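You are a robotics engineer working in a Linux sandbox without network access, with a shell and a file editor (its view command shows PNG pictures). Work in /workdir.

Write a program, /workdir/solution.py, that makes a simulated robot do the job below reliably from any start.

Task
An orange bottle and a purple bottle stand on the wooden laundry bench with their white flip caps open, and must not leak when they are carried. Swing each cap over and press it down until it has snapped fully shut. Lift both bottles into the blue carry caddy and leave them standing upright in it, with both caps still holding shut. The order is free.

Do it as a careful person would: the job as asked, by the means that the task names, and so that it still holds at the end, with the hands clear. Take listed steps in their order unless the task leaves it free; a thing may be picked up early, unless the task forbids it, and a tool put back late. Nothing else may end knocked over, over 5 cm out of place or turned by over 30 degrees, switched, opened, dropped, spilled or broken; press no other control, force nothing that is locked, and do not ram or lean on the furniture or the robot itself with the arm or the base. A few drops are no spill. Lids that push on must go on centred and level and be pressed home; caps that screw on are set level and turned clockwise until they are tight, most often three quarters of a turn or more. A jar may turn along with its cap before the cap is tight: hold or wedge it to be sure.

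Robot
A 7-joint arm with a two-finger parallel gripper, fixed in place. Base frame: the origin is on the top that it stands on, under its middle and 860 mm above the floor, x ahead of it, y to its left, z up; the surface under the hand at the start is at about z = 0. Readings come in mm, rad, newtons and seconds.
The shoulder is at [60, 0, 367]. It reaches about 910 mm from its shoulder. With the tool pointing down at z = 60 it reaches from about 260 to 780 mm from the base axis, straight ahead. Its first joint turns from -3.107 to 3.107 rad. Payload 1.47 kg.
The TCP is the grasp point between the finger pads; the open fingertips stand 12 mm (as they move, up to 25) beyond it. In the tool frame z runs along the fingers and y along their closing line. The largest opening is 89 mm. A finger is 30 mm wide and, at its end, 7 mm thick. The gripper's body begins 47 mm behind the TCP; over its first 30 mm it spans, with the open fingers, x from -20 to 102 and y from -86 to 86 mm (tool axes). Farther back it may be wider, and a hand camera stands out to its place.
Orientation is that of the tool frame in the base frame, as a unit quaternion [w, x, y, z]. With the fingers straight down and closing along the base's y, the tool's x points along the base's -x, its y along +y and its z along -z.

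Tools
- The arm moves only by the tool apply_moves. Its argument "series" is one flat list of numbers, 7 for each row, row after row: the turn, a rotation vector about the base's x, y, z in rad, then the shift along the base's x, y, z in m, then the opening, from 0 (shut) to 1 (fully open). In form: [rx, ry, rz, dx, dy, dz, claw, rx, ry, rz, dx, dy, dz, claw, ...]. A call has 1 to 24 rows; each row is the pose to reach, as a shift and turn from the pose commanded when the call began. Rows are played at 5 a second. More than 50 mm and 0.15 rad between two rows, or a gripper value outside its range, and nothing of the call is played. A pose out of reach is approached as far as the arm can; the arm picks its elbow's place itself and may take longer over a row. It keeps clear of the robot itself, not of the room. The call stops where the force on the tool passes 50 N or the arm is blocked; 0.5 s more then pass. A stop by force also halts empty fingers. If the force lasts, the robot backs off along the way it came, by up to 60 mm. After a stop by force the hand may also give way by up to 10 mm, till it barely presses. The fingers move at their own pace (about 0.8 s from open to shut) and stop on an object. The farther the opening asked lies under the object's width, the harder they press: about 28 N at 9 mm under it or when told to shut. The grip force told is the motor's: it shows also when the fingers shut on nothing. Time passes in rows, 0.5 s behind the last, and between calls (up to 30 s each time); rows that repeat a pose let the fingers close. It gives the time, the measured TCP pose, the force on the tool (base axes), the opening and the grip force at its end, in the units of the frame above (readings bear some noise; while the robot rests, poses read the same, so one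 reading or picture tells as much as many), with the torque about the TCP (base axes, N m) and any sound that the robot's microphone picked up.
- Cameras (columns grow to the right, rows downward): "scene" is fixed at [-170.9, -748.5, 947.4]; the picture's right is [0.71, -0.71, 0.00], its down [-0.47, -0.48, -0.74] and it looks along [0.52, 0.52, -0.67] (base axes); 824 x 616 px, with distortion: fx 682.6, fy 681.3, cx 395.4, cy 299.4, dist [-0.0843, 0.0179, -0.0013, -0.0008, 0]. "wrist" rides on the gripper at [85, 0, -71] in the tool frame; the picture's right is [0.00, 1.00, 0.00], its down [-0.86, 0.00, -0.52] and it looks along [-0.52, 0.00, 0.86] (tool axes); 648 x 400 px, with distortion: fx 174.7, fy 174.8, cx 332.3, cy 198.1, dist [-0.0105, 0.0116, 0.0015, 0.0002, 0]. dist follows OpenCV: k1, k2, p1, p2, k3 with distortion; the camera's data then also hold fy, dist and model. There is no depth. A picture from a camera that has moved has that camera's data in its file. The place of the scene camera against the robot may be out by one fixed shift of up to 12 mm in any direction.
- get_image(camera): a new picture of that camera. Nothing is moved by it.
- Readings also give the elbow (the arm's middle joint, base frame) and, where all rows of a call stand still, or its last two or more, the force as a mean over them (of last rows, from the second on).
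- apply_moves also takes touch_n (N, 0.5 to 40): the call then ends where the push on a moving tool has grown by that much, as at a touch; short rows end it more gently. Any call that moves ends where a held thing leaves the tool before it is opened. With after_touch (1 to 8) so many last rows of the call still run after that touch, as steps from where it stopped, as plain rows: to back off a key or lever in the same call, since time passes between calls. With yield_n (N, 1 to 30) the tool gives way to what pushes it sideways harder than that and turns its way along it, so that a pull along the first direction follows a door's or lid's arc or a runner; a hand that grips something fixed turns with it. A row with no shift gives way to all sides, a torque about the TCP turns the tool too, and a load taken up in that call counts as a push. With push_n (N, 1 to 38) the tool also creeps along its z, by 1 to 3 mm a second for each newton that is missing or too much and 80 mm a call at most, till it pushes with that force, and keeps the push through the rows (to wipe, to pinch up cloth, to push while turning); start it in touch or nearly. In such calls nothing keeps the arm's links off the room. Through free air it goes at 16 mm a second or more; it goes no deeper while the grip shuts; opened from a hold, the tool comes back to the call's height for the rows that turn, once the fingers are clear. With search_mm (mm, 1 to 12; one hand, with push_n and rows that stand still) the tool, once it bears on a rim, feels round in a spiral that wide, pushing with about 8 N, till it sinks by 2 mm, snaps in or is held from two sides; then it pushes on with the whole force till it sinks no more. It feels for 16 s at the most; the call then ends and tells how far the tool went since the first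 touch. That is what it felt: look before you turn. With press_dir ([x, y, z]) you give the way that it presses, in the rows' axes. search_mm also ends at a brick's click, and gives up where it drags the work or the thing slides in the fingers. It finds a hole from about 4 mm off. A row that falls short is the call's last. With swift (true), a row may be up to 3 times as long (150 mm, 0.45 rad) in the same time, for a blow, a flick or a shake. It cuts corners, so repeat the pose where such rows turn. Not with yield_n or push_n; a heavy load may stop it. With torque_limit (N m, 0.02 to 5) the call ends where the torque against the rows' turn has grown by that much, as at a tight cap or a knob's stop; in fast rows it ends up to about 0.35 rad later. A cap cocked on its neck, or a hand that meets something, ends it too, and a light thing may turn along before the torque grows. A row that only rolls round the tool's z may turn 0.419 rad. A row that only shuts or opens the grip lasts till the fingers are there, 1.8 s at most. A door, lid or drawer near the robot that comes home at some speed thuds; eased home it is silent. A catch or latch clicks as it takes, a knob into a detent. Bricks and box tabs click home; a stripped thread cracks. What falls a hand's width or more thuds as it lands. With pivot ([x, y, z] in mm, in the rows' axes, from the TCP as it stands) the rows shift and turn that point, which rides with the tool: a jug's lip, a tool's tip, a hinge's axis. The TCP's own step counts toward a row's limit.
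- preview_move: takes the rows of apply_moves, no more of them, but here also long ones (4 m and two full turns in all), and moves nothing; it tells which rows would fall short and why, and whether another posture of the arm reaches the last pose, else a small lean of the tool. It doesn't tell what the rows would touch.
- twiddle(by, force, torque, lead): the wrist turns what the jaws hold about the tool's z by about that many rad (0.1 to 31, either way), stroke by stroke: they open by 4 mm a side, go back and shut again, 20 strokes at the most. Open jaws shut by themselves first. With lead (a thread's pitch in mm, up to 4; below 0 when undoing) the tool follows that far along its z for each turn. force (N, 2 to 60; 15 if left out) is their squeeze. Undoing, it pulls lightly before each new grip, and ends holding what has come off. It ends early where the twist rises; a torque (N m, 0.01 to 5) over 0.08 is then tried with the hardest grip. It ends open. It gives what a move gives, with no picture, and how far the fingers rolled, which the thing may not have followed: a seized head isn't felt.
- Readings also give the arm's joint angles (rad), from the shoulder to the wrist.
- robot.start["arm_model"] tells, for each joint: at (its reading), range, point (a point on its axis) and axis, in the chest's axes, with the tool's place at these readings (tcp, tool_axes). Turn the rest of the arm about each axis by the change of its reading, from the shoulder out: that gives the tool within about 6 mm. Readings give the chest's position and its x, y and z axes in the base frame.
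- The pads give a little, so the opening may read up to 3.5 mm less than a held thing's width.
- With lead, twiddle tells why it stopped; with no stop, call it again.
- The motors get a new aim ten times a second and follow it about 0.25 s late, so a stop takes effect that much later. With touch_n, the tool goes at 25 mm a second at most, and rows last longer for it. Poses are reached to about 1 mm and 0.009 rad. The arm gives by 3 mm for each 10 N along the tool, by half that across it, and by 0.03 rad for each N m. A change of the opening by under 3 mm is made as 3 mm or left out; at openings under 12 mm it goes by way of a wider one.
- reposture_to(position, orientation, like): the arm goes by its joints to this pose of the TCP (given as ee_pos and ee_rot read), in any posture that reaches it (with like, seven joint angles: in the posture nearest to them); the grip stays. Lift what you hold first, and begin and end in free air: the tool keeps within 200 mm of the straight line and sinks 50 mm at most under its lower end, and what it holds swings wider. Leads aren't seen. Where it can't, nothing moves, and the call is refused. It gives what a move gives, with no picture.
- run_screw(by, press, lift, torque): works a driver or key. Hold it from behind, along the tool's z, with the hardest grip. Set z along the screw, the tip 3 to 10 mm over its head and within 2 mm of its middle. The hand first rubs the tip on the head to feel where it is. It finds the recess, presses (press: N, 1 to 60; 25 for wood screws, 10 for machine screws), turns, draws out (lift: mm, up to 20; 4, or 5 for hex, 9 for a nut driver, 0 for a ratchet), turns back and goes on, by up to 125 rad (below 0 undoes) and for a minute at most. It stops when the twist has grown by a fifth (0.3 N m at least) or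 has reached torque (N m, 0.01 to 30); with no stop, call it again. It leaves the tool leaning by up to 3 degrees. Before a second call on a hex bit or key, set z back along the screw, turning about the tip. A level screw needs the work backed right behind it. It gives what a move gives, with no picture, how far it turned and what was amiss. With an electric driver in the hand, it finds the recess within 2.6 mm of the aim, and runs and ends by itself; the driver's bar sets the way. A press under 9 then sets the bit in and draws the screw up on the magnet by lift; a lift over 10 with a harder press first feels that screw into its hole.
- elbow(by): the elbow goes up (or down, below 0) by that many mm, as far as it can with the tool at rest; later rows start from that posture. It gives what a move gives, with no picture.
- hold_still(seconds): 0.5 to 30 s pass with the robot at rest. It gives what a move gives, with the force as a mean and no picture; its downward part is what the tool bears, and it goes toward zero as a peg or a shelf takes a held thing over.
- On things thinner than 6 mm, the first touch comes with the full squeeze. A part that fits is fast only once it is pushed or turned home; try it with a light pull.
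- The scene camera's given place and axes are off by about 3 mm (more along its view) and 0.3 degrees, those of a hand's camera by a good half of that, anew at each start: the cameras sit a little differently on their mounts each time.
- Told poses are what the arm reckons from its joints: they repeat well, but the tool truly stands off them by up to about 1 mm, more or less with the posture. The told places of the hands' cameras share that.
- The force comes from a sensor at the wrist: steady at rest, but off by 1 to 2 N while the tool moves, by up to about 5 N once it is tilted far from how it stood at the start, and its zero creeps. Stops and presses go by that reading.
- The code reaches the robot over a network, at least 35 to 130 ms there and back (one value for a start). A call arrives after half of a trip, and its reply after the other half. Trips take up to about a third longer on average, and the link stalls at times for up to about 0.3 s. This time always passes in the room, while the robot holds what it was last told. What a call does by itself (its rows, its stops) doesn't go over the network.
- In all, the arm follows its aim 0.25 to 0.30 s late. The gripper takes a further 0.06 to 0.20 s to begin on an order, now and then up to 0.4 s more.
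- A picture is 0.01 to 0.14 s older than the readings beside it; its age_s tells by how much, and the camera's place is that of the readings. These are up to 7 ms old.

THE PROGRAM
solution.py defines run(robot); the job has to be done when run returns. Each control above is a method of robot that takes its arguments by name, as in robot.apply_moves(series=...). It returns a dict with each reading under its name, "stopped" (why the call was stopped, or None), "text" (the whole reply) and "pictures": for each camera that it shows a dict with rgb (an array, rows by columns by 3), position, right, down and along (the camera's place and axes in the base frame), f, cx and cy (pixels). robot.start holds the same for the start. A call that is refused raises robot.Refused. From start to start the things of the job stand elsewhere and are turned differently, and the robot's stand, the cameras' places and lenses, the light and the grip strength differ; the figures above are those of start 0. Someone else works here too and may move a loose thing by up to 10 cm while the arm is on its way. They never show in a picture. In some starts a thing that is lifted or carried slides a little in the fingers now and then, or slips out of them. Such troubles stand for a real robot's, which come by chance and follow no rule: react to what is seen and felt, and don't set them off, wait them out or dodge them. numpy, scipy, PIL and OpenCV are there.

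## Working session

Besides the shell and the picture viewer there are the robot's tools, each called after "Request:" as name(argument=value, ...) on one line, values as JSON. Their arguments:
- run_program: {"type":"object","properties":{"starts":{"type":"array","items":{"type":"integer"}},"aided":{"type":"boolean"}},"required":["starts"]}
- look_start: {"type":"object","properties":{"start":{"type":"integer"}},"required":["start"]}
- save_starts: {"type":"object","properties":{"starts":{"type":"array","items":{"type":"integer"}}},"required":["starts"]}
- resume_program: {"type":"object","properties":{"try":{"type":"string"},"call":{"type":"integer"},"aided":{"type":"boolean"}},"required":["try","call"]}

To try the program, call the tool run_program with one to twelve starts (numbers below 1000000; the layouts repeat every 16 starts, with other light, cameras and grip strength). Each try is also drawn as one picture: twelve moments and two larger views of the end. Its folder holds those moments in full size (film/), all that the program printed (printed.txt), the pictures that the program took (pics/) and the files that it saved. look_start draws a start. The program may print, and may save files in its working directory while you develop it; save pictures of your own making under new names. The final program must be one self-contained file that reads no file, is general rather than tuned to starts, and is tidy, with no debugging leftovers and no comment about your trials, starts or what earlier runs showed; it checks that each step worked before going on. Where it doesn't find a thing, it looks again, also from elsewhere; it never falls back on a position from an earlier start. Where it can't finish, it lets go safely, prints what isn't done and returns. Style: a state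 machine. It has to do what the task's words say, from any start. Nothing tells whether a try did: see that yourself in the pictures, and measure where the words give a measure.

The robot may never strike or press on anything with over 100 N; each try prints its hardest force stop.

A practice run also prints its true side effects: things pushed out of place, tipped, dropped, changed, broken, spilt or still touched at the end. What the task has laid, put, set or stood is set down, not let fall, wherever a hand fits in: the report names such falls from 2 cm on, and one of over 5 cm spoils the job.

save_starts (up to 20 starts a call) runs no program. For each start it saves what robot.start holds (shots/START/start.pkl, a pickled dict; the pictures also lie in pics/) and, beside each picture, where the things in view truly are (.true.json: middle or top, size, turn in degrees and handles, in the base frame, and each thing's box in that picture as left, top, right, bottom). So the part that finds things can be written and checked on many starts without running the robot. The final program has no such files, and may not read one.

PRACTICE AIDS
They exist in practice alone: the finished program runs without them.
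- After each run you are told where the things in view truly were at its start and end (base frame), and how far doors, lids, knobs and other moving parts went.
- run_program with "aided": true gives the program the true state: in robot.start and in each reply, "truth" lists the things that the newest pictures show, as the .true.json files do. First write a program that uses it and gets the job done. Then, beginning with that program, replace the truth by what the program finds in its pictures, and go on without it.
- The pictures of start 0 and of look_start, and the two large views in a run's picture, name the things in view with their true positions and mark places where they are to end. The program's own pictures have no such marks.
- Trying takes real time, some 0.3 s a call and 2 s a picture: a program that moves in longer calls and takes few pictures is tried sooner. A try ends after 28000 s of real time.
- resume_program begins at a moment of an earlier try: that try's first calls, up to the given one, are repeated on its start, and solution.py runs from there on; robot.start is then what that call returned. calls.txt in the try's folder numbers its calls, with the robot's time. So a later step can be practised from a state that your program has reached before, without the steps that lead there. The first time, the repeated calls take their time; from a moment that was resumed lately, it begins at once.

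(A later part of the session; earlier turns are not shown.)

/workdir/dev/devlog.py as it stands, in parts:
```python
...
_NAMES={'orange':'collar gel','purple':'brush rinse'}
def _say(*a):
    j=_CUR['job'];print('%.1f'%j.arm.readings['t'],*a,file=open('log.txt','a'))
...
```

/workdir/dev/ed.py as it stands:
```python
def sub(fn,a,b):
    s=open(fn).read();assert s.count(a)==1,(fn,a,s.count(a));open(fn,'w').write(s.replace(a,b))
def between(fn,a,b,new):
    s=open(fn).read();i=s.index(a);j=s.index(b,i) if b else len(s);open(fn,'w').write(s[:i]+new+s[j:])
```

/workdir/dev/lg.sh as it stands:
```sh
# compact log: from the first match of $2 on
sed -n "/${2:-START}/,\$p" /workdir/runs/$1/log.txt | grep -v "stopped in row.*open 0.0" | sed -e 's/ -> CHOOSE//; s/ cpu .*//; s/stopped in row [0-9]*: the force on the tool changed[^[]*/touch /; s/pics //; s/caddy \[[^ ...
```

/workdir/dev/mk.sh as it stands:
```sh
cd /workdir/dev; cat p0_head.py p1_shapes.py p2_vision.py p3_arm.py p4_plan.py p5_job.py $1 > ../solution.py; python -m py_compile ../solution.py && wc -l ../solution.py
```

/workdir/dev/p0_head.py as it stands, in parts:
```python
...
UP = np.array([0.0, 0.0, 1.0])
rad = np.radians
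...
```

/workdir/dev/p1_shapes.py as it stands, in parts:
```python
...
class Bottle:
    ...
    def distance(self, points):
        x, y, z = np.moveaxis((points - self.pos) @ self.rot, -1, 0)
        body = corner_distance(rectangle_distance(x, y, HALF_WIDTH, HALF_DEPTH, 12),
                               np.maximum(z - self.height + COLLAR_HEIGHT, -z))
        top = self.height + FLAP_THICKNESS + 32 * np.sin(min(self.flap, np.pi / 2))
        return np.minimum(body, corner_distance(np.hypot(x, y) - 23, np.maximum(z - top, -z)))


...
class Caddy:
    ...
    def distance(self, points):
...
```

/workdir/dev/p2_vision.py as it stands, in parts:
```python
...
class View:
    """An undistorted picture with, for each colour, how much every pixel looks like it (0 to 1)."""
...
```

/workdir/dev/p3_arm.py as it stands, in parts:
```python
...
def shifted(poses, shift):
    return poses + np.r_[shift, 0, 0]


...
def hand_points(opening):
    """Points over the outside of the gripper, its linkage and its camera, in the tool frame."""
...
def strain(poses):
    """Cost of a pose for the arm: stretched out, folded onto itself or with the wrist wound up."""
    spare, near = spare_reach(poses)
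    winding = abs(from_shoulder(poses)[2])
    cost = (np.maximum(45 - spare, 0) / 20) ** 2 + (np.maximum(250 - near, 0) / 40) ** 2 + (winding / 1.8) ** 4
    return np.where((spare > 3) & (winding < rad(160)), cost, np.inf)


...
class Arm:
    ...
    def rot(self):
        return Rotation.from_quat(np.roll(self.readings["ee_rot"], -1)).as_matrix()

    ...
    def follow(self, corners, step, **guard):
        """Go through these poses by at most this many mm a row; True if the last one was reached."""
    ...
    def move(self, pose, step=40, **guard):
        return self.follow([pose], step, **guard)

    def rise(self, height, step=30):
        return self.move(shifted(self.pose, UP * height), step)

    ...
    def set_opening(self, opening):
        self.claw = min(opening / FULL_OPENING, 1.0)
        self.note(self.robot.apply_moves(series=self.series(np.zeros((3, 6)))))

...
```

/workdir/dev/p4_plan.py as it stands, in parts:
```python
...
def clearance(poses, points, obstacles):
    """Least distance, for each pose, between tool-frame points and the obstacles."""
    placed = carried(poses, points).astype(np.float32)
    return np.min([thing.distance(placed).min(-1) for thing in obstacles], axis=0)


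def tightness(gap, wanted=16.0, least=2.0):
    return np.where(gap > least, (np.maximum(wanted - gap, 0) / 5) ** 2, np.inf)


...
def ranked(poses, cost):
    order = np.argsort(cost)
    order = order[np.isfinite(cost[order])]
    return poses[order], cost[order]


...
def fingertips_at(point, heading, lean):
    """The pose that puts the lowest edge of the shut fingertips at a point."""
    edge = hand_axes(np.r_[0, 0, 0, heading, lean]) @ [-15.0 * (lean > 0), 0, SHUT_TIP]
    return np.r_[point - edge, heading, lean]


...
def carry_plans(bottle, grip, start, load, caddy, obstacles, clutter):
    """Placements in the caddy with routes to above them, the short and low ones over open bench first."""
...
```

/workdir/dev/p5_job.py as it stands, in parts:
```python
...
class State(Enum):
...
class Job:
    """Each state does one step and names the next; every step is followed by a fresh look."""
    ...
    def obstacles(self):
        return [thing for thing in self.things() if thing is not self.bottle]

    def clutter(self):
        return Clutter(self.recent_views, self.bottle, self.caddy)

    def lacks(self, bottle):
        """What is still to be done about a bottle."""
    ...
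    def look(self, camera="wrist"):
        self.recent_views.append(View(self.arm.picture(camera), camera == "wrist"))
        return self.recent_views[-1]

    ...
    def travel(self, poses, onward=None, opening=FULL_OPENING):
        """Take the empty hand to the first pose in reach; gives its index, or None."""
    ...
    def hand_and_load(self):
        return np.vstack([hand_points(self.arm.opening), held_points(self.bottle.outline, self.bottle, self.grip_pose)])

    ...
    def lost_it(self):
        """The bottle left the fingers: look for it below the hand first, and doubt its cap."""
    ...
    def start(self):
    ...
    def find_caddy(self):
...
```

Request:
run_program(starts=[84,86], aided=true)

```text
start 84: the program ran to its end; ended at 126 s after 88 calls; force stops 0; side effects: none; picture: runs/031_start84/film.png
truly, at the start (base frame, mm): collar gel flip cap middle [307.0, 84.0, 149.0], turned to 70.0 degrees (shut 0.0, open 150.0); brush rinse flip cap middle [384.0, -32.0, 139.0], turned to 70.0 degrees (shut 0.0, open 150.0); collar gel bottle middle [308.0, 69.0, 66.0], turned 2.0 degrees; carry caddy middle [806.0, -11.0, 105.0], turned -95.0 degrees; brush rinse bottle middle [394.0, -21.0, 61.0], turned 139.0 degrees
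truly, at the end (base frame, mm): collar gel flip cap middle [742.0, -112.0, 140.0], turned to -0.0 degrees (shut 0.0, open 150.0); brush rinse flip cap middle [755.0, 103.0, 130.0], turned to -0.0 degrees (shut 0.0, open 150.0); collar gel bottle middle [742.0, -112.0, 70.0], turned -37.0 degrees; carry caddy middle [806.0, -11.0, 105.0], turned -95.0 degrees; brush rinse bottle middle [755.0, 103.0, 65.0], turned -154.0 degrees; electric toothbrush head middle [875.0, 326.0, 205.0], turned to -0.0 degrees (shut 0.0, open 360.0); rechargeable battery middle [680.0, 230.0, 25.0], turned 0.0 degrees; rechargeable battery middle [640.0, 215.0, 25.0], turned 0.0 degrees; rechargeable battery middle [600.0, 230.0, 25.0], turned 0.0 degrees; electric toothbrush button middle [875.0, 321.0, 90.0], slid to -0.0 (shut 0.0, open 3.0); electric toothbrush middle [875.0, 335.0, 105.0], turned 0.0 degrees; battery charger contact lid middle [620.0, 405.0, 70.0], turned to -0.0 degrees (shut 0.0, open 160.0); bobbin middle [980.0, 200.0, 6.0], turned 0.0 degrees; toothbrush charger middle [790.0, 400.0, 21.0], turned 0.0 degrees; battery charger middle [620.0, 402.0, 36.0], turned 0.0 degrees; bobbin middle [970.0, 270.0, 6.0], turned 0.0 degrees
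truly, parts that move: collar gel flip cap turns from 0 (shut) to 150 (open) degrees: 70 at the start, 0 to 70 on the way, -0 at the end; brush rinse flip cap turns from 0 (shut) to 150 (open) degrees: 70 at the start, 0 to 70 on the way, -0 at the end; electric toothbrush head turns from 0 (shut) to 360 (open) degrees: -0 at the start, -0 to -0 on the way, -0 at the end; electric toothbrush button slides from 0 (shut) to 3 (open) mm: -0 at the start, -0 to -0 on the way, -0 at the end; ultraviolet steriliser start button slides from 0 (shut) to 3 (open) mm: -0 at the start, -0 to -0 on the way, -0 at the end; laundry bench left top drawer slides from 0 (shut) to 390 (open) mm: 0 at the start, 0 to 0 on the way, 0 at the end; ultraviolet steriliser lid turns from 0 (shut) to 100 (open) degrees: -0 at the start, -0 to -0 on the way, -0 at the end; ultrasonic cleaner start button slides from 0 (shut) to 3 (open) mm: -0 at the start, -0 to -0 on the way, -0 at the end

start 86: the program ran to its end; ended at 161 s after 113 calls; force stops 0; side effects: none; picture: runs/031_start86/film.png
truly, at the start (base frame, mm): collar gel flip cap middle [367.0, 179.0, 149.0], turned to 70.0 degrees (shut 0.0, open 150.0); brush rinse flip cap middle [302.0, -4.0, 139.0], turned to 70.0 degrees (shut 0.0, open 150.0); collar gel bottle middle [382.0, 178.0, 66.0], turned 85.0 degrees; carry caddy middle [760.0, 5.0, 105.0], turned 0.0 degrees; brush rinse bottle middle [296.0, -18.0, 61.0], turned -23.0 degrees
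truly, at the end (base frame, mm): collar gel flip cap middle [654.0, 68.0, 140.0], turned to -0.0 degrees (shut 0.0, open 150.0); brush rinse flip cap middle [655.0, -51.0, 130.0], turned to -0.0 degrees (shut 0.0, open 150.0); collar gel bottle middle [654.0, 68.0, 70.0], turned 59.0 degrees; carry caddy middle [760.0, 5.0, 105.0], turned 0.0 degrees; brush rinse bottle middle [655.0, -51.0, 65.0], turned -62.0 degrees; electric toothbrush head middle [725.0, 326.0, 205.0], turned to -0.0 degrees (shut 0.0, open 360.0); electric toothbrush button middle [725.0, 321.0, 90.0], slid to -0.0 (shut 0.0, open 3.0); rechargeable battery middle [530.0, 230.0, 25.0], turned 0.0 degrees; rechargeable battery middle [490.0, 215.0, 25.0], turned 0.0 degrees; electric toothbrush middle [725.0, 335.0, 105.0], turned 0.0 degrees; bobbin middle [830.0, 200.0, 6.0], turned 0.0 degrees; rechargeable battery middle [450.0, 230.0, 25.0], turned 0.0 degrees; bobbin middle [820.0, 270.0, 6.0], turned 0.0 degrees; thread reel middle [900.0, 200.0, 22.0], turned 0.0 degrees; thread reel middle [890.0, 280.0, 22.0], turned 0.0 degrees; toothbrush charger middle [640.0, 400.0, 21.0], turned 0.0 degrees
truly, parts that move: collar gel flip cap turns from 0 (shut) to 150 (open) degrees: 70 at the start, 0 to 70 on the way, -0 at the end; brush rinse flip cap turns from 0 (shut) to 150 (open) degrees: 70 at the start, -0 to 70 on the way, -0 at the end; electric toothbrush head turns from 0 (shut) to 360 (open) degrees: -0 at the start, -0 to -0 on the way, -0 at the end; electric toothbrush button slides from 0 (shut) to 3 (open) mm: -0 at the start, -0 to -0 on the way, -0 at the end; ultraviolet steriliser start button slides from 0 (shut) to 3 (open) mm: -0 at the start, -0 to -0 on the way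, -0 at the end; battery charger contact lid turns from 0 (shut) to 160 (open) degrees: -0 at the start, -0 to -0 on the way, -0 at the end; ultraviolet steriliser lid turns from 0 (shut) to 100 (open) degrees: -0 at the start, -0 to -0 on the way, -0 at the end; laundry bench middle top drawer slides from 0 (shut) to 390 (open) mm: 0 at the start, 0 to 0 on the way, 0 at the end
```

```bash
cd /workdir; for s in 84 86; do echo "== $s"; sh dev/lg.sh 031_start$s "GRIP" | grep -v "^[0-9.]* \. " | head -30; done; grep -n "" runs/030_start86/calls.txt | sed -n 44,62p | cut -c1-120
```

```text
== 84
65.0 GRIP [10, 11] lean 20 purple [395.6 -21.7 61. ] yaw 138 flap 0 up S err [ 1.6 -0.7] -1 -> CARRY
78.1 touch z 105.5 F [0.2, 0.2, -2.2] open 38.1
81.2 CARRY [12] lean 20 cerr [3. 0.6] -0.2 purple [754.9 102. 65. ] yaw -155 flap 0 up S
84.3 INSPECT [13] lean 20 purple [756.4 101. 65. ] yaw -156 flap 0 up S err [ 1.4 -2. ] -2
87.7 INSPECT [14] lean 1 orange [308.6 69.2 66. ] yaw 3 flap 0 up S err [0.6 0.2] 1
93.2 UNWIND lean 0 orange [308.6 69.2 66. ] yaw 3 flap 0 up S err [0.6 0.2] 1
104.2 GRIP [15, 16] lean 10 orange [308.3 69.2 66. ] yaw 5 flap 0 up S err [0.3 0.2] 3 -> CARRY
116.6 touch z 112.0 F [0.4, 0.0, -1.9] open 40.0
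119.6 CARRY [17] lean 10 cerr [3. 0.6] -0.2 orange [ 741.6 -113.3 70. ] yaw -35 flap 0 up S
121.4 INSPECT [18] lean 20 orange [ 743.6 -113.3 70. ] yaw -38 flap 0 up S err [ 1.6 -1.3] -1
124.1 INSPECT [19] lean 20 purple [756.4 102. 65. ] yaw -154 flap 0 up S err [ 1.4 -1. ] 0
125.7 FINISH lean 20 purple [756.4 102. 65. ] yaw -154 flap 0 up S err [ 1.4 -1. ] 0 -> DONE
== 86
64.5 GRIP [9, 10] lean -20 orange [381.2 177.7 66. ] yaw 83 flap 0 up S err [-0.8 -1.3] -2 -> CARRY
68.9 stopped in row 6: the held thing left the tool; the commanded pose is z 157.7 F [-0.5, -0.7, 0.2] open 24.1
68.9 CARRY lean -20 cerr [0.4 4. ] 0.0 orange [381.2 177.7 66. ] yaw 83 flap 0 up S -> PUT_BACK
72.3 PUT_BACK lean -20 orange [506.2 103.3 66. ] yaw 0 flap 0 up S err [124.2 -75.7] -85
75.2 MEASURE_CADDY [11] lean 30 cerr [1.5 4. ] 0.0 orange [506.2 103.3 66. ] yaw 0 flap 0 up S err [ 2.2 -24.7] -81
77.9 INSPECT [12] lean -0 orange [503.3 128.7 66. ] yaw 82 flap 0 up S err [-0.7 0.7] 1
87.5 FOLD_CAP [13] lean -0 orange [503.7 128. 66. ] yaw 80 flap 0 up S err [-0.3 -0. ] -1 -> PRESS_CAP
95.3 INSPECT [14] lean 0 orange [503.3 128.3 66. ] yaw 77 flap 0 up S err [-0.7 0.3] -4
108.0 GRIP [15, 16] lean -20 orange [504. 126.8 66. ] yaw 82 flap 0 up S err [ 0. -1.2] 1 -> CARRY
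118.6 touch z 112.2 F [-0.4, -0.5, -2.1] open 40.0
121.6 CARRY [17] lean -20 cerr [1.5 4. ] 0.0 orange [653. 66.5 70. ] yaw 60 flap 0 up S
124.5 INSPECT [18] lean 20 orange [654.5 69. 70. ] yaw 54 flap 0 up S err [0.5 1. ] -5
127.8 INSPECT [19] lean 0 purple [295.5 -17.8 61. ] yaw -22 flap 0 up S err [-0.5 0.2] 1
139.6 GRIP [20, 21] lean -20 purple [294. -17.8 61. ] yaw -22 flap 0 up S err [-2. 0.2] 1 -> CARRY
151.4 touch z 101.9 F [-1.5, -1.1, -2.7] open 40.0
154.4 CARRY [22] lean -20 cerr [1.5 4. ] 0.0 purple [652.9 -48.8 65. ] yaw -60 flap 0 up S
157.4 INSPECT [23] lean 20 purple [654.9 -50.8 65. ] yaw -61 flap 0 up S err [-0.1 0.2] 1
159.3 INSPECT [24] lean -0 orange [653.5 68.5 70. ] yaw -117 flap 0 up S err [-0.5 0.5] 4
161.0 FINISH lean -0 orange [653.5 68.5 70. ] yaw -117 flap 0 up S err [-0.5 0.5] 4 -> DONE
44:44 60.1 s get_image
45:45 63.8 s apply_moves
46:46 65.4 s apply_moves
47:47 68.0 s preview_move
48:48 69.8 s apply_moves
49:49 71.8 s apply_moves
50:50 71.9 s get_image
51:51 73.2 s apply_moves
52:52 74.4 s apply_moves
53:53 76.4 s apply_moves
54:54 76.5 s preview_move
55:55 79.3 s apply_moves
56:56 79.4 s get_image
57:57 79.6 s preview_move
58:58 80.8 s apply_moves
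59:59 81.9 s apply_moves
60:60 81.9 s get_image
61:61 83.0 s preview_move
62:62 84.6 s apply_moves
```

Request:
resume_program(try="030_start86", call=53, aided=true)

```text
start 86: the program crashed; ended at 76 s after 0 calls; force stops 0; side effects: none; picture: runs/032_start86/film.png
truly, at the start (base frame, mm): collar gel flip cap middle [367.0, 179.0, 149.0], turned to 70.0 degrees (shut 0.0, open 150.0); brush rinse flip cap middle [302.0, -4.0, 139.0], turned to 70.0 degrees (shut 0.0, open 150.0); collar gel bottle middle [382.0, 178.0, 66.0], turned 85.0 degrees; carry caddy middle [760.0, 5.0, 105.0], turned 0.0 degrees; brush rinse bottle middle [296.0, -18.0, 61.0], turned -23.0 degrees
truly, at the end (base frame, mm): collar gel flip cap middle [598.0, 93.0, 129.0], turned to 0.0 degrees (shut 0.0, open 150.0); brush rinse flip cap middle [298.0, -18.0, 126.0], turned to -0.0 degrees (shut 0.0, open 150.0); collar gel bottle middle [634.0, 87.0, 69.0], turned 81.0 degrees; carry caddy middle [759.0, 5.0, 105.0], turned 0.0 degrees; brush rinse bottle middle [298.0, -18.0, 61.0], turned -23.0 degrees; rechargeable battery middle [530.0, 230.0, 25.0], turned 0.0 degrees; rechargeable battery middle [490.0, 215.0, 25.0], turned 0.0 degrees; rechargeable battery middle [450.0, 230.0, 25.0], turned 0.0 degrees; bobbin middle [820.0, 270.0, 6.0], turned 0.0 degrees; thread reel middle [900.0, 200.0, 22.0], turned 0.0 degrees; thread reel middle [890.0, 280.0, 22.0], turned 0.0 degrees; toothbrush charger middle [640.0, 400.0, 21.0], turned 0.0 degrees; battery charger contact lid middle [470.0, 405.0, 70.0], turned to -0.0 degrees (shut 0.0, open 160.0); measuring jug middle [1030.0, 210.0, 73.0], turned 20.0 degrees
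truly, parts that move: collar gel flip cap turns from 0 (shut) to 150 (open) degrees: 70 at the start, 0 to 70 on the way, 0 at the end; brush rinse flip cap turns from 0 (shut) to 150 (open) degrees: 70 at the start, 0 to 70 on the way, -0 at the end; electric toothbrush head turns from 0 (shut) to 360 (open) degrees: -0 at the start, -0 to -0 on the way, -0 at the end; electric toothbrush button slides from 0 (shut) to 3 (open) mm: -0 at the start, -0 to -0 on the way, -0 at the end; ultraviolet steriliser start button slides from 0 (shut) to 3 (open) mm: -0 at the start, -0 to -0 on the way, -0 at the end; battery charger contact lid turns from 0 (shut) to 160 (open) degrees: -0 at the start, -0 to -0 on the way, -0 at the end; ultraviolet steriliser lid turns from 0 (shut) to 100 (open) degrees: -0 at the start, -0 to -0 on the way, -0 at the end
Traceback (most recent call last):
  File "solution.py", line 1615, in run
    try: j.run()
         ~~~~~^^
  File "solution.py", line 1047, in run
    state = getattr(self, state.name.lower())()
  File "solution.py", line 1597, in g
    try: r=f(self)
           ~^^^^^^
  File "solution.py", line 1277, in start
    seen = find_caddy([View(self.robot.start["pictures"]["scene"], False)])
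                            ~~~~~~~~~~~~~~~~~~~~~~~~~~~~^^^^^^^^^
KeyError: 'scene'
```

```bash
cd /workdir/dev; python - <<'E'
from ed import *
sub('p5_job.py','find_caddy([View(self.robot.start["pictures"]["scene"], False)])','find_caddy([self.look("scene")])')
E
cd ..; sh dev/mk.sh devlog.py
```

```text
1617 ../solution.py
```

Request:
resume_program(try="030_start86", call=53, aided=true)

```text
start 86: the program ran to its end; ended at 212 s after 92 calls; force stops 0; side effects: none; picture: runs/033_start86/film.png
truly, at the start (base frame, mm): collar gel flip cap middle [367.0, 179.0, 149.0], turned to 70.0 degrees (shut 0.0, open 150.0); brush rinse flip cap middle [302.0, -4.0, 139.0], turned to 70.0 degrees (shut 0.0, open 150.0); collar gel bottle middle [382.0, 178.0, 66.0], turned 85.0 degrees; carry caddy middle [760.0, 5.0, 105.0], turned 0.0 degrees; brush rinse bottle middle [296.0, -18.0, 61.0], turned -23.0 degrees
truly, at the end (base frame, mm): collar gel flip cap middle [674.0, 85.0, 140.0], turned to -0.0 degrees (shut 0.0, open 150.0); brush rinse flip cap middle [654.0, -48.0, 130.0], turned to -0.0 degrees (shut 0.0, open 150.0); collar gel bottle middle [674.0, 85.0, 70.0], turned 79.0 degrees; carry caddy middle [759.0, 7.0, 105.0], turned 0.0 degrees; brush rinse bottle middle [654.0, -48.0, 65.0], turned -59.0 degrees; electric toothbrush head middle [725.0, 326.0, 205.0], turned to -0.0 degrees (shut 0.0, open 360.0); electric toothbrush button middle [725.0, 321.0, 90.0], slid to -0.0 (shut 0.0, open 3.0); rechargeable battery middle [530.0, 230.0, 25.0], turned 0.0 degrees; electric toothbrush middle [725.0, 335.0, 105.0], turned 0.0 degrees; bobbin middle [830.0, 200.0, 6.0], turned 0.0 degrees; rechargeable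 battery middle [490.0, 215.0, 25.0], turned 0.0 degrees; thread reel middle [900.0, 200.0, 22.0], turned 0.0 degrees; bobbin middle [820.0, 270.0, 6.0], turned 0.0 degrees; rechargeable battery middle [450.0, 230.0, 25.0], turned 0.0 degrees; thread reel middle [890.0, 280.0, 22.0], turned 0.0 degrees; toothbrush charger middle [640.0, 400.0, 21.0], turned 0.0 degrees
truly, parts that move: collar gel flip cap turns from 0 (shut) to 150 (open) degrees: 70 at the start, 0 to 70 on the way, -0 at the end; brush rinse flip cap turns from 0 (shut) to 150 (open) degrees: 70 at the start, -0 to 70 on the way, -0 at the end; battery charger contact lid turns from 0 (shut) to 160 (open) degrees: -0 at the start, -0 to -0 on the way, -0 at the end; electric toothbrush head turns from 0 (shut) to 360 (open) degrees: -0 at the start, -0 to -0 on the way, -0 at the end; electric toothbrush button slides from 0 (shut) to 3 (open) mm: -0 at the start, -0 to -0 on the way, -0 at the end; ultraviolet steriliser start button slides from 0 (shut) to 3 (open) mm: -0 at the start, -0 to -0 on the way, -0 at the end; laundry bench middle top drawer slides from 0 (shut) to 390 (open) mm: 0 at the start, 0 to 0 on the way, 0 at the end; laundry bench left top drawer slides from 0 (shut) to 390 (open) mm: 0 at the start, 0 to 0 on the way, 0 at the end
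```

```bash
cd /workdir; sh dev/lg.sh 033_start86 | head -50
```

```text
80.2 START [0] lean -0 
81.8 MEASURE_CADDY [1] lean 30 cerr [2.3 3.5] 0.0
81.8 SEARCH [2] lean 30 orange [634.5 124.7 72.9] yaw -146 flap 0 TIP44 err [ 0.5 37.7] -47
81.8 SEARCH [3] lean 30 purple [293.3 -15.2 61. ] yaw -23 flap 13 up err [-4.7 2.8] 0
87.0 INSPECT [4] lean 0 purple [297.7 -18.3 61. ] yaw -25 flap 9 up err [-0.3 -0.3] -2
96.9 FOLD_CAP [5] lean -0 purple [298.1 -18.3 61. ] yaw -21 flap 10 up err [ 0.1 -0.3] 2 -> PRESS_CAP
110.3 INSPECT [6] lean -0 purple [297.1 -18.1 61. ] yaw -24 flap 0 up S err [-0.9 0.9] -1
113.5 INSPECT [7] lean -0 orange [628.3 81.5 76.8] yaw 150 flap 0 TIP28 err [-5.7 -5.5] 69
117.5 INSPECT [8] lean -0 orange [633.2 88.6 68.3] yaw -99 flap 0 TIP34 err [-0.8 1.6] 0
121.3 . [595.2 97.3 243.5] open 45.4
122.9 . [595.4 98.2 220.9] open 45.4
125.2 . [596.1 95.3 243.9] open 45.4
126.9 . [596.1 95.4 216.5] open 45.4
130.5 . [597. 96.5 142.3] open 45.4
132.1 . [597. 96.2 142.3] open 33.5
135.7 . [677.5 84. 164. ] open 33.5
137.1 touch z 153.4 F [0.7, -1.4, -1.9] open 33.5
138.7 . [676.8 83.8 153.3] open 47.2
140.1 . [677. 83.7 228.3] open 47.2
140.1 SWING_UP [9] lean 6 orange [673.7 91.9 70. ] yaw -100 flap 0 up err [39.7 4.9] -1
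142.4 INSPECT [10] lean 0 orange [670.7 85.9 70. ] yaw 87 flap 9 up err [-1.3 -1.1] 6
151.9 FOLD_CAP [11] lean 0 orange [672.2 85.9 70. ] yaw 87 flap 15 up err [ 0.2 -1.1] 6 -> PRESS_CAP
171.9 INSPECT [12] lean -0 orange [673.7 86.9 70. ] yaw 79 flap 0 up S err [-0.3 1.9] -0
176.3 INSPECT [13] lean 0 purple [297.6 -18.8 61. ] yaw -25 flap 0 up S err [-0.4 0.2] -2
189.2 GRIP [14, 15] lean -20 purple [296.1 -17.3 61. ] yaw -25 flap 0 up S err [-1.9 1.7] -2 -> CARRY
194.2 . [509.5 -47.5 143.2] open 40.0
196.3 . [653. -48.6 249.1] open 38.5
197.8 . [653.2 -48.7 161.5] open 38.5
201.0 touch z 105.1 F [-1.3, -1.4, -2.3] open 38.5
202.6 . [653.6 -48.4 105. ] open 51.5
204.0 . [653.4 -48.1 180.7] open 51.5
204.0 CARRY [16] lean -20 cerr [2.3 1.5] 0.0 purple [652.3 -48. 65. ] yaw -60 flap 0 up S
206.9 INSPECT [17] lean 20 purple [655.3 -48. 65. ] yaw -67 flap 0 up S err [1.3 0. ] -8
209.6 INSPECT [18] lean 0 orange [673.2 86.4 70. ] yaw 71 flap 0 up S err [-0.8 1.4] -8
211.6 FINISH lean 0 orange [673.2 86.4 70. ] yaw 71 flap 0 up S err [-0.8 1.4] -8 -> DONE
```

```bash
cd /workdir; cat > dev/devtip.py <<'E'


# ======== practice harness: let go over the caddy, and tip standing bottles against its wall
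_rng=None;_tips={'orange':2,'purple':2};_drops={'orange':1,'purple':1}
_carry=Job.carry;_choose=Job.choose
def _drop(self):
    b,arm,g=self.bottle,self.arm,self.grip_pose
    if _drops[b.colour]==0: return _carry(self)
    _drops[b.colour]-=1
    plans=carry_plans(b,g,arm.pose,self.hand_and_load(),self.caddy,self.obstacles(),self.clutter())
    spot,path=plans[0]
    arm.follow(path,35);arm.move(shifted(spot,UP*_rng.uniform(60,110)),25);arm.set_opening(55)
    self.look();T=_TRUTH.get(_NAMES[b.colour]+' bottle',{})
    _say('=== DROP',b.colour,arm.pos,'->',T.get('centre'),'tilt',T.get('tilt'))
    return self.lost_it()
def _tip(self):
    b,arm=self.bottle,self.arm
    if b is None or b.pos is None or self.lacks(b) or not b.views or _tips[b.colour]==0: return _choose(self)
    _tips[b.colour]-=1
    best=None
    for s in(1,-1):
        d=b.rot[:,1]*s
        r=next((r for r in range(10,130,3) if self.caddy.distance(b.pos+d*r+UP*112)<12),None)
        if r and 46<r<92 and (best is None or r>best[0]): best=(r,d)
    if not best: _say('=== no tip');return _choose(self)
    r,d=best;p=b.pos*[1,1,0]+UP*(b.height-5 if b.colour=='orange' else 124)
    P=np.array([[fingertips_at(p+d*a+UP*u,h,l) for a,u in((-42,90),(-42,0),(22,0))] for h in rad(np.arange(0,360,15)) for l in rad([0,15,30])])
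    c=strain(P).max(1)+tightness(clearance(P,hand_points(0),[self.caddy]).min(1),least=-2)+5*abs(np.sin(2*(P[:,0,3]-b.yaw)))
    P=ranked(P,c)[0][:10];i=self.travel(P[:,0],P,0)
    if i is None: _say('=== no tip path');return _choose(self)
    arm.move(P[i,1],15,touch_n=6);arm.move(P[i,2],8);arm.rise(100)
    self.look();T=_TRUTH.get(_NAMES[b.colour]+' bottle',{})
    _say('=== TIP',b.colour,r,'->',T.get('centre'),'tilt',T.get('tilt'))
    b.tries.clear();self.tries.clear();b.views=[];b.shaken=b.fell=True;b.rightings=0
    return State.CHOOSE
Job.carry=_drop;Job.choose=_tip
_run=run
def run(robot):
    global _rng
    _rng=np.random.default_rng(int(robot.start['pictures']['scene']['f']*10))
    _run(robot)
E
sh dev/mk.sh "devlog.py devtip.py"
```

```text
1658 ../solution.py
```

Request:
run_program(starts=[92,93,94,95,96,97], aided=true)

```text
start 92: the program ran to its end; ended at 294 s after 204 calls; force stops 0; side effects: brush rinse tipped; brush rinse was dropped, not set down; brush rinse bottle was let fall 13 cm into its place; picture: runs/034_start92/film.png
truly, at the start (base frame, mm): collar gel flip cap middle [366.0, 96.0, 149.0], turned to 70.0 degrees (shut 0.0, open 150.0); brush rinse flip cap middle [542.0, 48.0, 139.0], turned to 70.0 degrees (shut 0.0, open 150.0); collar gel bottle middle [378.0, 87.0, 66.0], turned 54.0 degrees; carry caddy middle [810.0, 5.0, 105.0], turned 0.0 degrees; brush rinse bottle middle [553.0, 38.0, 61.0], turned 49.0 degrees
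truly, at the end (base frame, mm): collar gel flip cap middle [759.0, -60.0, 140.0], turned to -0.0 degrees (shut 0.0, open 150.0); brush rinse flip cap middle [857.0, 86.0, 24.0], turned to -0.0 degrees (shut 0.0, open 150.0); collar gel bottle middle [759.0, -60.0, 70.0], turned 33.0 degrees; carry caddy middle [810.0, 7.0, 105.0], turned -1.0 degrees; brush rinse bottle middle [792.0, 78.0, 24.0], turned 97.0 degrees; electric toothbrush head middle [775.0, 326.0, 205.0], turned to -0.0 degrees (shut 0.0, open 360.0); rechargeable battery middle [580.0, 230.0, 25.0], turned 0.0 degrees; rechargeable battery middle [540.0, 215.0, 25.0], turned 0.0 degrees
truly, parts that move: collar gel flip cap turns from 0 (shut) to 150 (open) degrees: 70 at the start, -0 to 70 on the way, -0 at the end; brush rinse flip cap turns from 0 (shut) to 150 (open) degrees: 70 at the start, 0 to 70 on the way, -0 at the end; electric toothbrush head turns from 0 (shut) to 360 (open) degrees: -0 at the start, -0 to -0 on the way, -0 at the end; electric toothbrush button slides from 0 (shut) to 3 (open) mm: -0 at the start, -0 to -0 on the way, -0 at the end; battery charger contact lid turns from 0 (shut) to 160 (open) degrees: -0 at the start, -0 to -0 on the way, -0 at the end; ultraviolet steriliser start button slides from 0 (shut) to 3 (open) mm: -0 at the start, -0 to -0 on the way, -0 at the end; laundry bench middle top drawer slides from 0 (shut) to 390 (open) mm: 0 at the start, 0 to 0 on the way, 0 at the end; ultraviolet steriliser lid turns from 0 (shut) to 100 (open) degrees: -0 at the start, -0 to -0 on the way, -0 at the end
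Not done: the purple bottle is not known to have its cap snapped shut and is not upright and fell and was not set down again.

start 93: the program ran to its end; ended at 323 s after 244 calls; force stops 0; side effects: brush rinse tipped; collar gel was dropped, not set down; collar gel bottle was let fall 7 cm into its place; picture: runs/034_start93/film.png
truly, at the start (base frame, mm): collar gel flip cap middle [420.0, -59.0, 149.0], turned to 70.0 degrees (shut 0.0, open 150.0); brush rinse flip cap middle [326.0, 9.0, 139.0], turned to 70.0 degrees (shut 0.0, open 150.0); collar gel bottle middle [422.0, -44.0, 66.0], turned 172.0 degrees; carry caddy middle [901.0, -47.0, 105.0], turned -175.0 degrees; brush rinse bottle middle [317.0, 21.0, 61.0], turned -143.0 degrees
truly, at the end (base frame, mm): collar gel flip cap middle [787.0, -21.0, 140.0], turned to -0.0 degrees (shut 0.0, open 150.0); brush rinse flip cap middle [916.0, -141.0, 24.0], turned to -0.0 degrees (shut 0.0, open 150.0); collar gel bottle middle [787.0, -21.0, 70.0], turned 153.0 degrees; carry caddy middle [902.0, -47.0, 105.0], turned -175.0 degrees; brush rinse bottle middle [853.0, -124.0, 24.0], turned 75.0 degrees; electric toothbrush head middle [825.0, 326.0, 205.0], turned to -0.0 degrees (shut 0.0, open 360.0); rechargeable battery middle [630.0, 230.0, 25.0], turned 0.0 degrees; rechargeable battery middle [590.0, 215.0, 25.0], turned 0.0 degrees; electric toothbrush button middle [825.0, 321.0, 90.0], slid to -0.0 (shut 0.0, open 3.0); bobbin middle [930.0, 200.0, 6.0], turned 0.0 degrees; rechargeable battery middle [550.0, 230.0, 25.0], turned 0.0 degrees; electric toothbrush middle [825.0, 335.0, 105.0], turned 0.0 degrees; thread reel middle [1000.0, 200.0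, 22.0], turned 0.0 degrees; bobbin middle [920.0, 270.0, 6.0], turned 0.0 degrees
truly, parts that move: collar gel flip cap turns from 0 (shut) to 150 (open) degrees: 70 at the start, 0 to 70 on the way, -0 at the end; brush rinse flip cap turns from 0 (shut) to 150 (open) degrees: 70 at the start, 0 to 70 on the way, -0 at the end; electric toothbrush head turns from 0 (shut) to 360 (open) degrees: -0 at the start, -0 to -0 on the way, -0 at the end; electric toothbrush button slides from 0 (shut) to 3 (open) mm: -0 at the start, -0 to -0 on the way, -0 at the end; ultraviolet steriliser start button slides from 0 (shut) to 3 (open) mm: -0 at the start, -0 to -0 on the way, -0 at the end; ultraviolet steriliser lid turns from 0 (shut) to 100 (open) degrees: -0 at the start, -0 to -0 on the way, -0 at the end; laundry bench left top drawer slides from 0 (shut) to 390 (open) mm: 0 at the start, 0 to 0 on the way, 0 at the end; laundry bench middle top drawer slides from 0 (shut) to 390 (open) mm: 0 at the start, 0 to 0 on the way, 0 at the end
Not done: the purple bottle is not known to have its cap snapped shut and is not upright and fell and was not set down again.

start 94: the program ran to its end; ended at 409 s after 300 calls; force stops 0; side effects: collar gel tipped; brush rinse was dropped, not set down; brush rinse bottle was let fall 7 cm into its place; picture: runs/034_start94/film.png
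truly, at the start (base frame, mm): collar gel flip cap middle [564.0, 81.0, 149.0], turned to 70.0 degrees (shut 0.0, open 150.0); brush rinse flip cap middle [472.0, -63.0, 139.0], turned to 70.0 degrees (shut 0.0, open 150.0); collar gel bottle middle [573.0, 69.0, 66.0], turned 36.0 degrees; carry caddy middle [860.0, 5.0, 105.0], turned 0.0 degrees; brush rinse bottle middle [464.0, -76.0, 61.0], turned -34.0 degrees
truly, at the end (base frame, mm): collar gel flip cap middle [713.0, 30.0, 24.0], turned to -0.0 degrees (shut 0.0, open 150.0); brush rinse flip cap middle [702.0, -25.0, 125.0], turned to -0.0 degrees (shut 0.0, open 150.0); collar gel bottle middle [777.0, 59.0, 24.0], turned -66.0 degrees; carry caddy middle [859.0, 3.0, 105.0], turned 0.0 degrees; brush rinse bottle middle [726.0, -38.0, 66.0], turned -113.0 degrees; electric toothbrush head middle [825.0, 326.0, 205.0], turned to -0.0 degrees (shut 0.0, open 360.0); rechargeable battery middle [630.0, 230.0, 25.0], turned 0.0 degrees; rechargeable battery middle [590.0, 215.0, 25.0], turned 0.0 degrees; rechargeable battery middle [550.0, 230.0, 25.0], turned 0.0 degrees; electric toothbrush button middle [825.0, 321.0, 90.0], slid to -0.0 (shut 0.0, open 3.0); electric toothbrush middle [825.0, 335.0, 105.0], turned 0.0 degrees; bobbin middle [930.0, 200.0, 6.0], turned 0.0 degrees; bobbin middle [920.0, 270.0, 6.0], turned 0.0 degrees; thread reel middle [1000.0, 200.0, 22.0], turned 0.0 degrees; battery charger contact lid middle [570.0, 405.0, 70.0], turned to -0.0 degrees (shut 0.0, open 160.0); toothbrush charger middle [740.0, 400.0, 21.0], turned 0.0 degrees
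truly, parts that move: collar gel flip cap turns from 0 (shut) to 150 (open) degrees: 70 at the start, -0 to 70 on the way, -0 at the end; brush rinse flip cap turns from 0 (shut) to 150 (open) degrees: 70 at the start, 0 to 70 on the way, -0 at the end; electric toothbrush head turns from 0 (shut) to 360 (open) degrees: -0 at the start, -0 to -0 on the way, -0 at the end; electric toothbrush button slides from 0 (shut) to 3 (open) mm: -0 at the start, -0 to -0 on the way, -0 at the end; ultraviolet steriliser start button slides from 0 (shut) to 3 (open) mm: -0 at the start, -0 to -0 on the way, -0 at the end; laundry bench middle top drawer slides from 0 (shut) to 390 (open) mm: 0 at the start, 0 to 0 on the way, 0 at the end; battery charger contact lid turns from 0 (shut) to 160 (open) degrees: -0 at the start, -0 to -0 on the way, -0 at the end
Not done: the orange bottle is not known to have its cap snapped shut and is not upright.
Not done: the purple bottle is not known to have its cap snapped shut and is not upright and fell and was not set down again.

start 95: the program ran to its end; ended at 468 s after 321 calls; force stops 0; side effects: collar gel was dropped, not set down; brush rinse was dropped, not set down; collar gel bottle was let fall 7 cm into its place; brush rinse bottle was let fall 9 cm into its place; picture: runs/034_start95/film.png
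truly, at the start (base frame, mm): collar gel flip cap middle [230.0, -117.0, 149.0], turned to 70.0 degrees (shut 0.0, open 150.0); brush rinse flip cap middle [504.0, -102.0, 139.0], turned to 70.0 degrees (shut 0.0, open 150.0); collar gel bottle middle [235.0, -103.0, 66.0], turned 161.0 degrees; carry caddy middle [807.0, 13.0, 105.0], turned 9.0 degrees; brush rinse bottle middle [518.0, -109.0, 61.0], turned 64.0 degrees
truly, at the end (base frame, mm): collar gel flip cap middle [688.0, -78.0, 140.0], turned to -0.0 degrees (shut 0.0, open 150.0); brush rinse flip cap middle [687.0, 62.0, 130.0], turned to -0.0 degrees (shut 0.0, open 150.0); collar gel bottle middle [688.0, -78.0, 70.0], turned 95.0 degrees; carry caddy middle [806.0, 16.0, 105.0], turned 8.0 degrees; brush rinse bottle middle [687.0, 62.0, 65.0], turned 27.0 degrees; electric toothbrush head middle [825.0, 326.0, 205.0], turned to -0.0 degrees (shut 0.0, open 360.0); rechargeable battery middle [630.0, 230.0, 25.0], turned 0.0 degrees; rechargeable battery middle [590.0, 215.0, 25.0], turned 0.0 degrees; rechargeable battery middle [550.0, 230.0, 25.0], turned 0.0 degrees; electric toothbrush button middle [825.0, 321.0, 90.0], slid to -0.0 (shut 0.0, open 3.0); electric toothbrush middle [825.0, 335.0, 105.0], turned 0.0 degrees; battery charger contact lid middle [570.0, 405.0, 70.0], turned to -0.0 degrees (shut 0.0, open 160.0); bobbin middle [920.0, 270.0, 6.0], turned 0.0 degrees; thread reel middle [1000.0, 200.0, 22.0], turned 0.0 degrees; toothbrush charger middle [740.0, 400.0, 21.0], turned 0.0 degrees; mouth guard middle [370.0, 180.0, 5.0], turned 0.0 degrees
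truly, parts that move: collar gel flip cap turns from 0 (shut) to 150 (open) degrees: 70 at the start, 0 to 70 on the way, -0 at the end; brush rinse flip cap turns from 0 (shut) to 150 (open) degrees: 70 at the start, 0 to 70 on the way, -0 at the end; electric toothbrush head turns from 0 (shut) to 360 (open) degrees: -0 at the start, -0 to -0 on the way, -0 at the end; electric toothbrush button slides from 0 (shut) to 3 (open) mm: -0 at the start, -0 to -0 on the way, -0 at the end; laundry bench middle top drawer slides from 0 (shut) to 390 (open) mm: 0 at the start, 0 to 0 on the way, 0 at the end; laundry bench left top drawer slides from 0 (shut) to 390 (open) mm: 0 at the start, 0 to 0 on the way, 0 at the end; battery charger contact lid turns from 0 (shut) to 160 (open) degrees: -0 at the start, -0 to -0 on the way, -0 at the end

start 96: the program ran to its end; ended at 376 s after 274 calls; force stops 0; side effects: brush rinse tipped; collar gel was dropped, not set down; brush rinse was dropped, not set down; collar gel bottle was let fall 7 cm into its place; brush rinse bottle was let fall 9 cm into its place; picture: runs/034_start96/film.png
truly, at the start (base frame, mm): collar gel flip cap middle [170.0, -202.0, 149.0], turned to 70.0 degrees (shut 0.0, open 150.0); brush rinse flip cap middle [309.0, -326.0, 139.0], turned to 70.0 degrees (shut 0.0, open 150.0); collar gel bottle middle [175.0, -187.0, 66.0], turned 163.0 degrees; carry caddy middle [498.0, -508.0, 105.0], turned -35.0 degrees; brush rinse bottle middle [324.0, -330.0, 61.0], turned 78.0 degrees
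truly, at the end (base frame, mm): collar gel flip cap middle [537.0, -471.0, 140.0], turned to -0.0 degrees (shut 0.0, open 150.0); brush rinse flip cap middle [385.0, -402.0, 24.0], turned to 0.0 degrees (shut 0.0, open 150.0); collar gel bottle middle [537.0, -471.0, 70.0], turned -122.0 degrees; carry caddy middle [495.0, -512.0, 105.0], turned -33.0 degrees; brush rinse bottle middle [449.0, -411.0, 24.0], turned 82.0 degrees; electric toothbrush head middle [743.0, -282.0, 205.0], turned to -0.0 degrees (shut 0.0, open 360.0); electric toothbrush button middle [739.0, -286.0, 90.0], slid to -0.0 (shut 0.0, open 3.0); rechargeable battery middle [537.0, -212.0, 25.0], turned -45.0 degrees; bobbin middle [728.0, -445.0, 6.0], turned -45.0 degrees; rechargeable battery middle [499.0, -194.0, 25.0], turned -45.0 degrees; electric toothbrush middle [750.0, -276.0, 105.0], turned -45.0 degrees; thread reel middle [778.0, -495.0, 22.0], turned -45.0 degrees; bobbin middle [771.0, -389.0, 6.0], turned -45.0 degrees; rechargeable battery middle [481.0, -156.0, 25.0], turned -45.0 degrees; thread reel middle [827.0, -431.0, 22.0], turned -45.0 degrees; measuring jug middle [877.0, -580.0, 73.0], turned -25.0 degrees
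truly, parts that move: collar gel flip cap turns from 0 (shut) to 150 (open) degrees: 70 at the start, 0 to 70 on the way, -0 at the end; brush rinse flip cap turns from 0 (shut) to 150 (open) degrees: 70 at the start, 0 to 70 on the way, 0 at the end; electric toothbrush head turns from 0 (shut) to 360 (open) degrees: -0 at the start, -0 to -0 on the way, -0 at the end; electric toothbrush button slides from 0 (shut) to 3 (open) mm: -0 at the start, -0 to -0 on the way, -0 at the end; battery charger contact lid turns from 0 (shut) to 160 (open) degrees: -0 at the start, -0 to -0 on the way, -0 at the end; ultraviolet steriliser start button slides from 0 (shut) to 3 (open) mm: -0 at the start, -0 to -0 on the way, -0 at the end; laundry bench middle top drawer slides from 0 (shut) to 390 (open) mm: 0 at the start, 0 to 0 on the way, 0 at the end; laundry bench left top drawer slides from 0 (shut) to 390 (open) mm: 0 at the start, 0 to 0 on the way, 0 at the end
Not done: the purple bottle is not known to have its cap snapped shut and is not upright and fell and was not set down again.

start 97: the program ran to its end; ended at 462 s after 329 calls; force stops 0; side effects: brush rinse tipped; collar gel bottle was let fall 5 cm into its place; picture: runs/034_start97/film.png
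truly, at the start (base frame, mm): collar gel flip cap middle [369.0, 147.0, 149.0], turned to 70.0 degrees (shut 0.0, open 150.0); brush rinse flip cap middle [294.0, -92.0, 139.0], turned to 70.0 degrees (shut 0.0, open 150.0); collar gel bottle middle [365.0, 162.0, 66.0], turned -166.0 degrees; carry caddy middle [704.0, 18.0, 105.0], turned 179.0 degrees; brush rinse bottle middle [280.0, -99.0, 61.0], turned -63.0 degrees
truly, at the end (base frame, mm): collar gel flip cap middle [574.0, 86.0, 140.0], turned to -0.0 degrees (shut 0.0, open 150.0); brush rinse flip cap middle [716.0, -26.0, 24.0], turned to 0.1 degrees (shut 0.0, open 150.0); collar gel bottle middle [574.0, 86.0, 70.0], turned -133.0 degrees; carry caddy middle [703.0, 17.0, 105.0], turned 180.0 degrees; brush rinse bottle middle [651.0, -31.0, 24.0], turned -85.0 degrees; electric toothbrush head middle [725.0, 326.0, 205.0], turned to -0.0 degrees (shut 0.0, open 360.0); rechargeable battery middle [530.0, 230.0, 25.0], turned 0.0 degrees; rechargeable battery middle [490.0, 215.0, 25.0], turned 0.0 degrees; rechargeable battery middle [450.0, 230.0, 25.0], turned 0.0 degrees; electric toothbrush button middle [725.0, 321.0, 90.0], slid to -0.0 (shut 0.0, open 3.0); electric toothbrush middle [725.0, 335.0, 105.0], turned 0.0 degrees; bobbin middle [830.0, 200.0, 6.0], turned 0.0 degrees; battery charger contact lid middle [470.0, 405.0, 70.0], turned to -0.0 degrees (shut 0.0, open 160.0); bobbin middle [820.0, 270.0, 6.0], turned 0.0 degrees; toothbrush charger middle [640.0, 400.0, 21.0], turned 0.0 degrees; mouth guard middle [270.0, 180.0, 5.0], turned 0.0 degrees
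truly, parts that move: collar gel flip cap turns from 0 (shut) to 150 (open) degrees: 70 at the start, 0 to 70 on the way, -0 at the end; brush rinse flip cap turns from 0 (shut) to 150 (open) degrees: 70 at the start, 0 to 70 on the way, 0.1 at the end; electric toothbrush head turns from 0 (shut) to 360 (open) degrees: -0 at the start, -0 to -0 on the way, -0 at the end; electric toothbrush button slides from 0 (shut) to 3 (open) mm: -0 at the start, -0 to -0 on the way, -0 at the end; ultraviolet steriliser start button slides from 0 (shut) to 3 (open) mm: -0 at the start, -0 to -0 on the way, -0 at the end; battery charger contact lid turns from 0 (shut) to 160 (open) degrees: -0 at the start, -0 to -0 on the way, -0 at the end; ultraviolet steriliser lid turns from 0 (shut) to 100 (open) degrees: -0 at the start, -0 to -0 on the way, -0 at the end; laundry bench middle top drawer slides from 0 (shut) to 390 (open) mm: 0 at the start, 0 to 0 on the way, 0 at the end
Not done: the purple bottle is not known to have its cap snapped shut and is not upright and fell and was not set down again.
```

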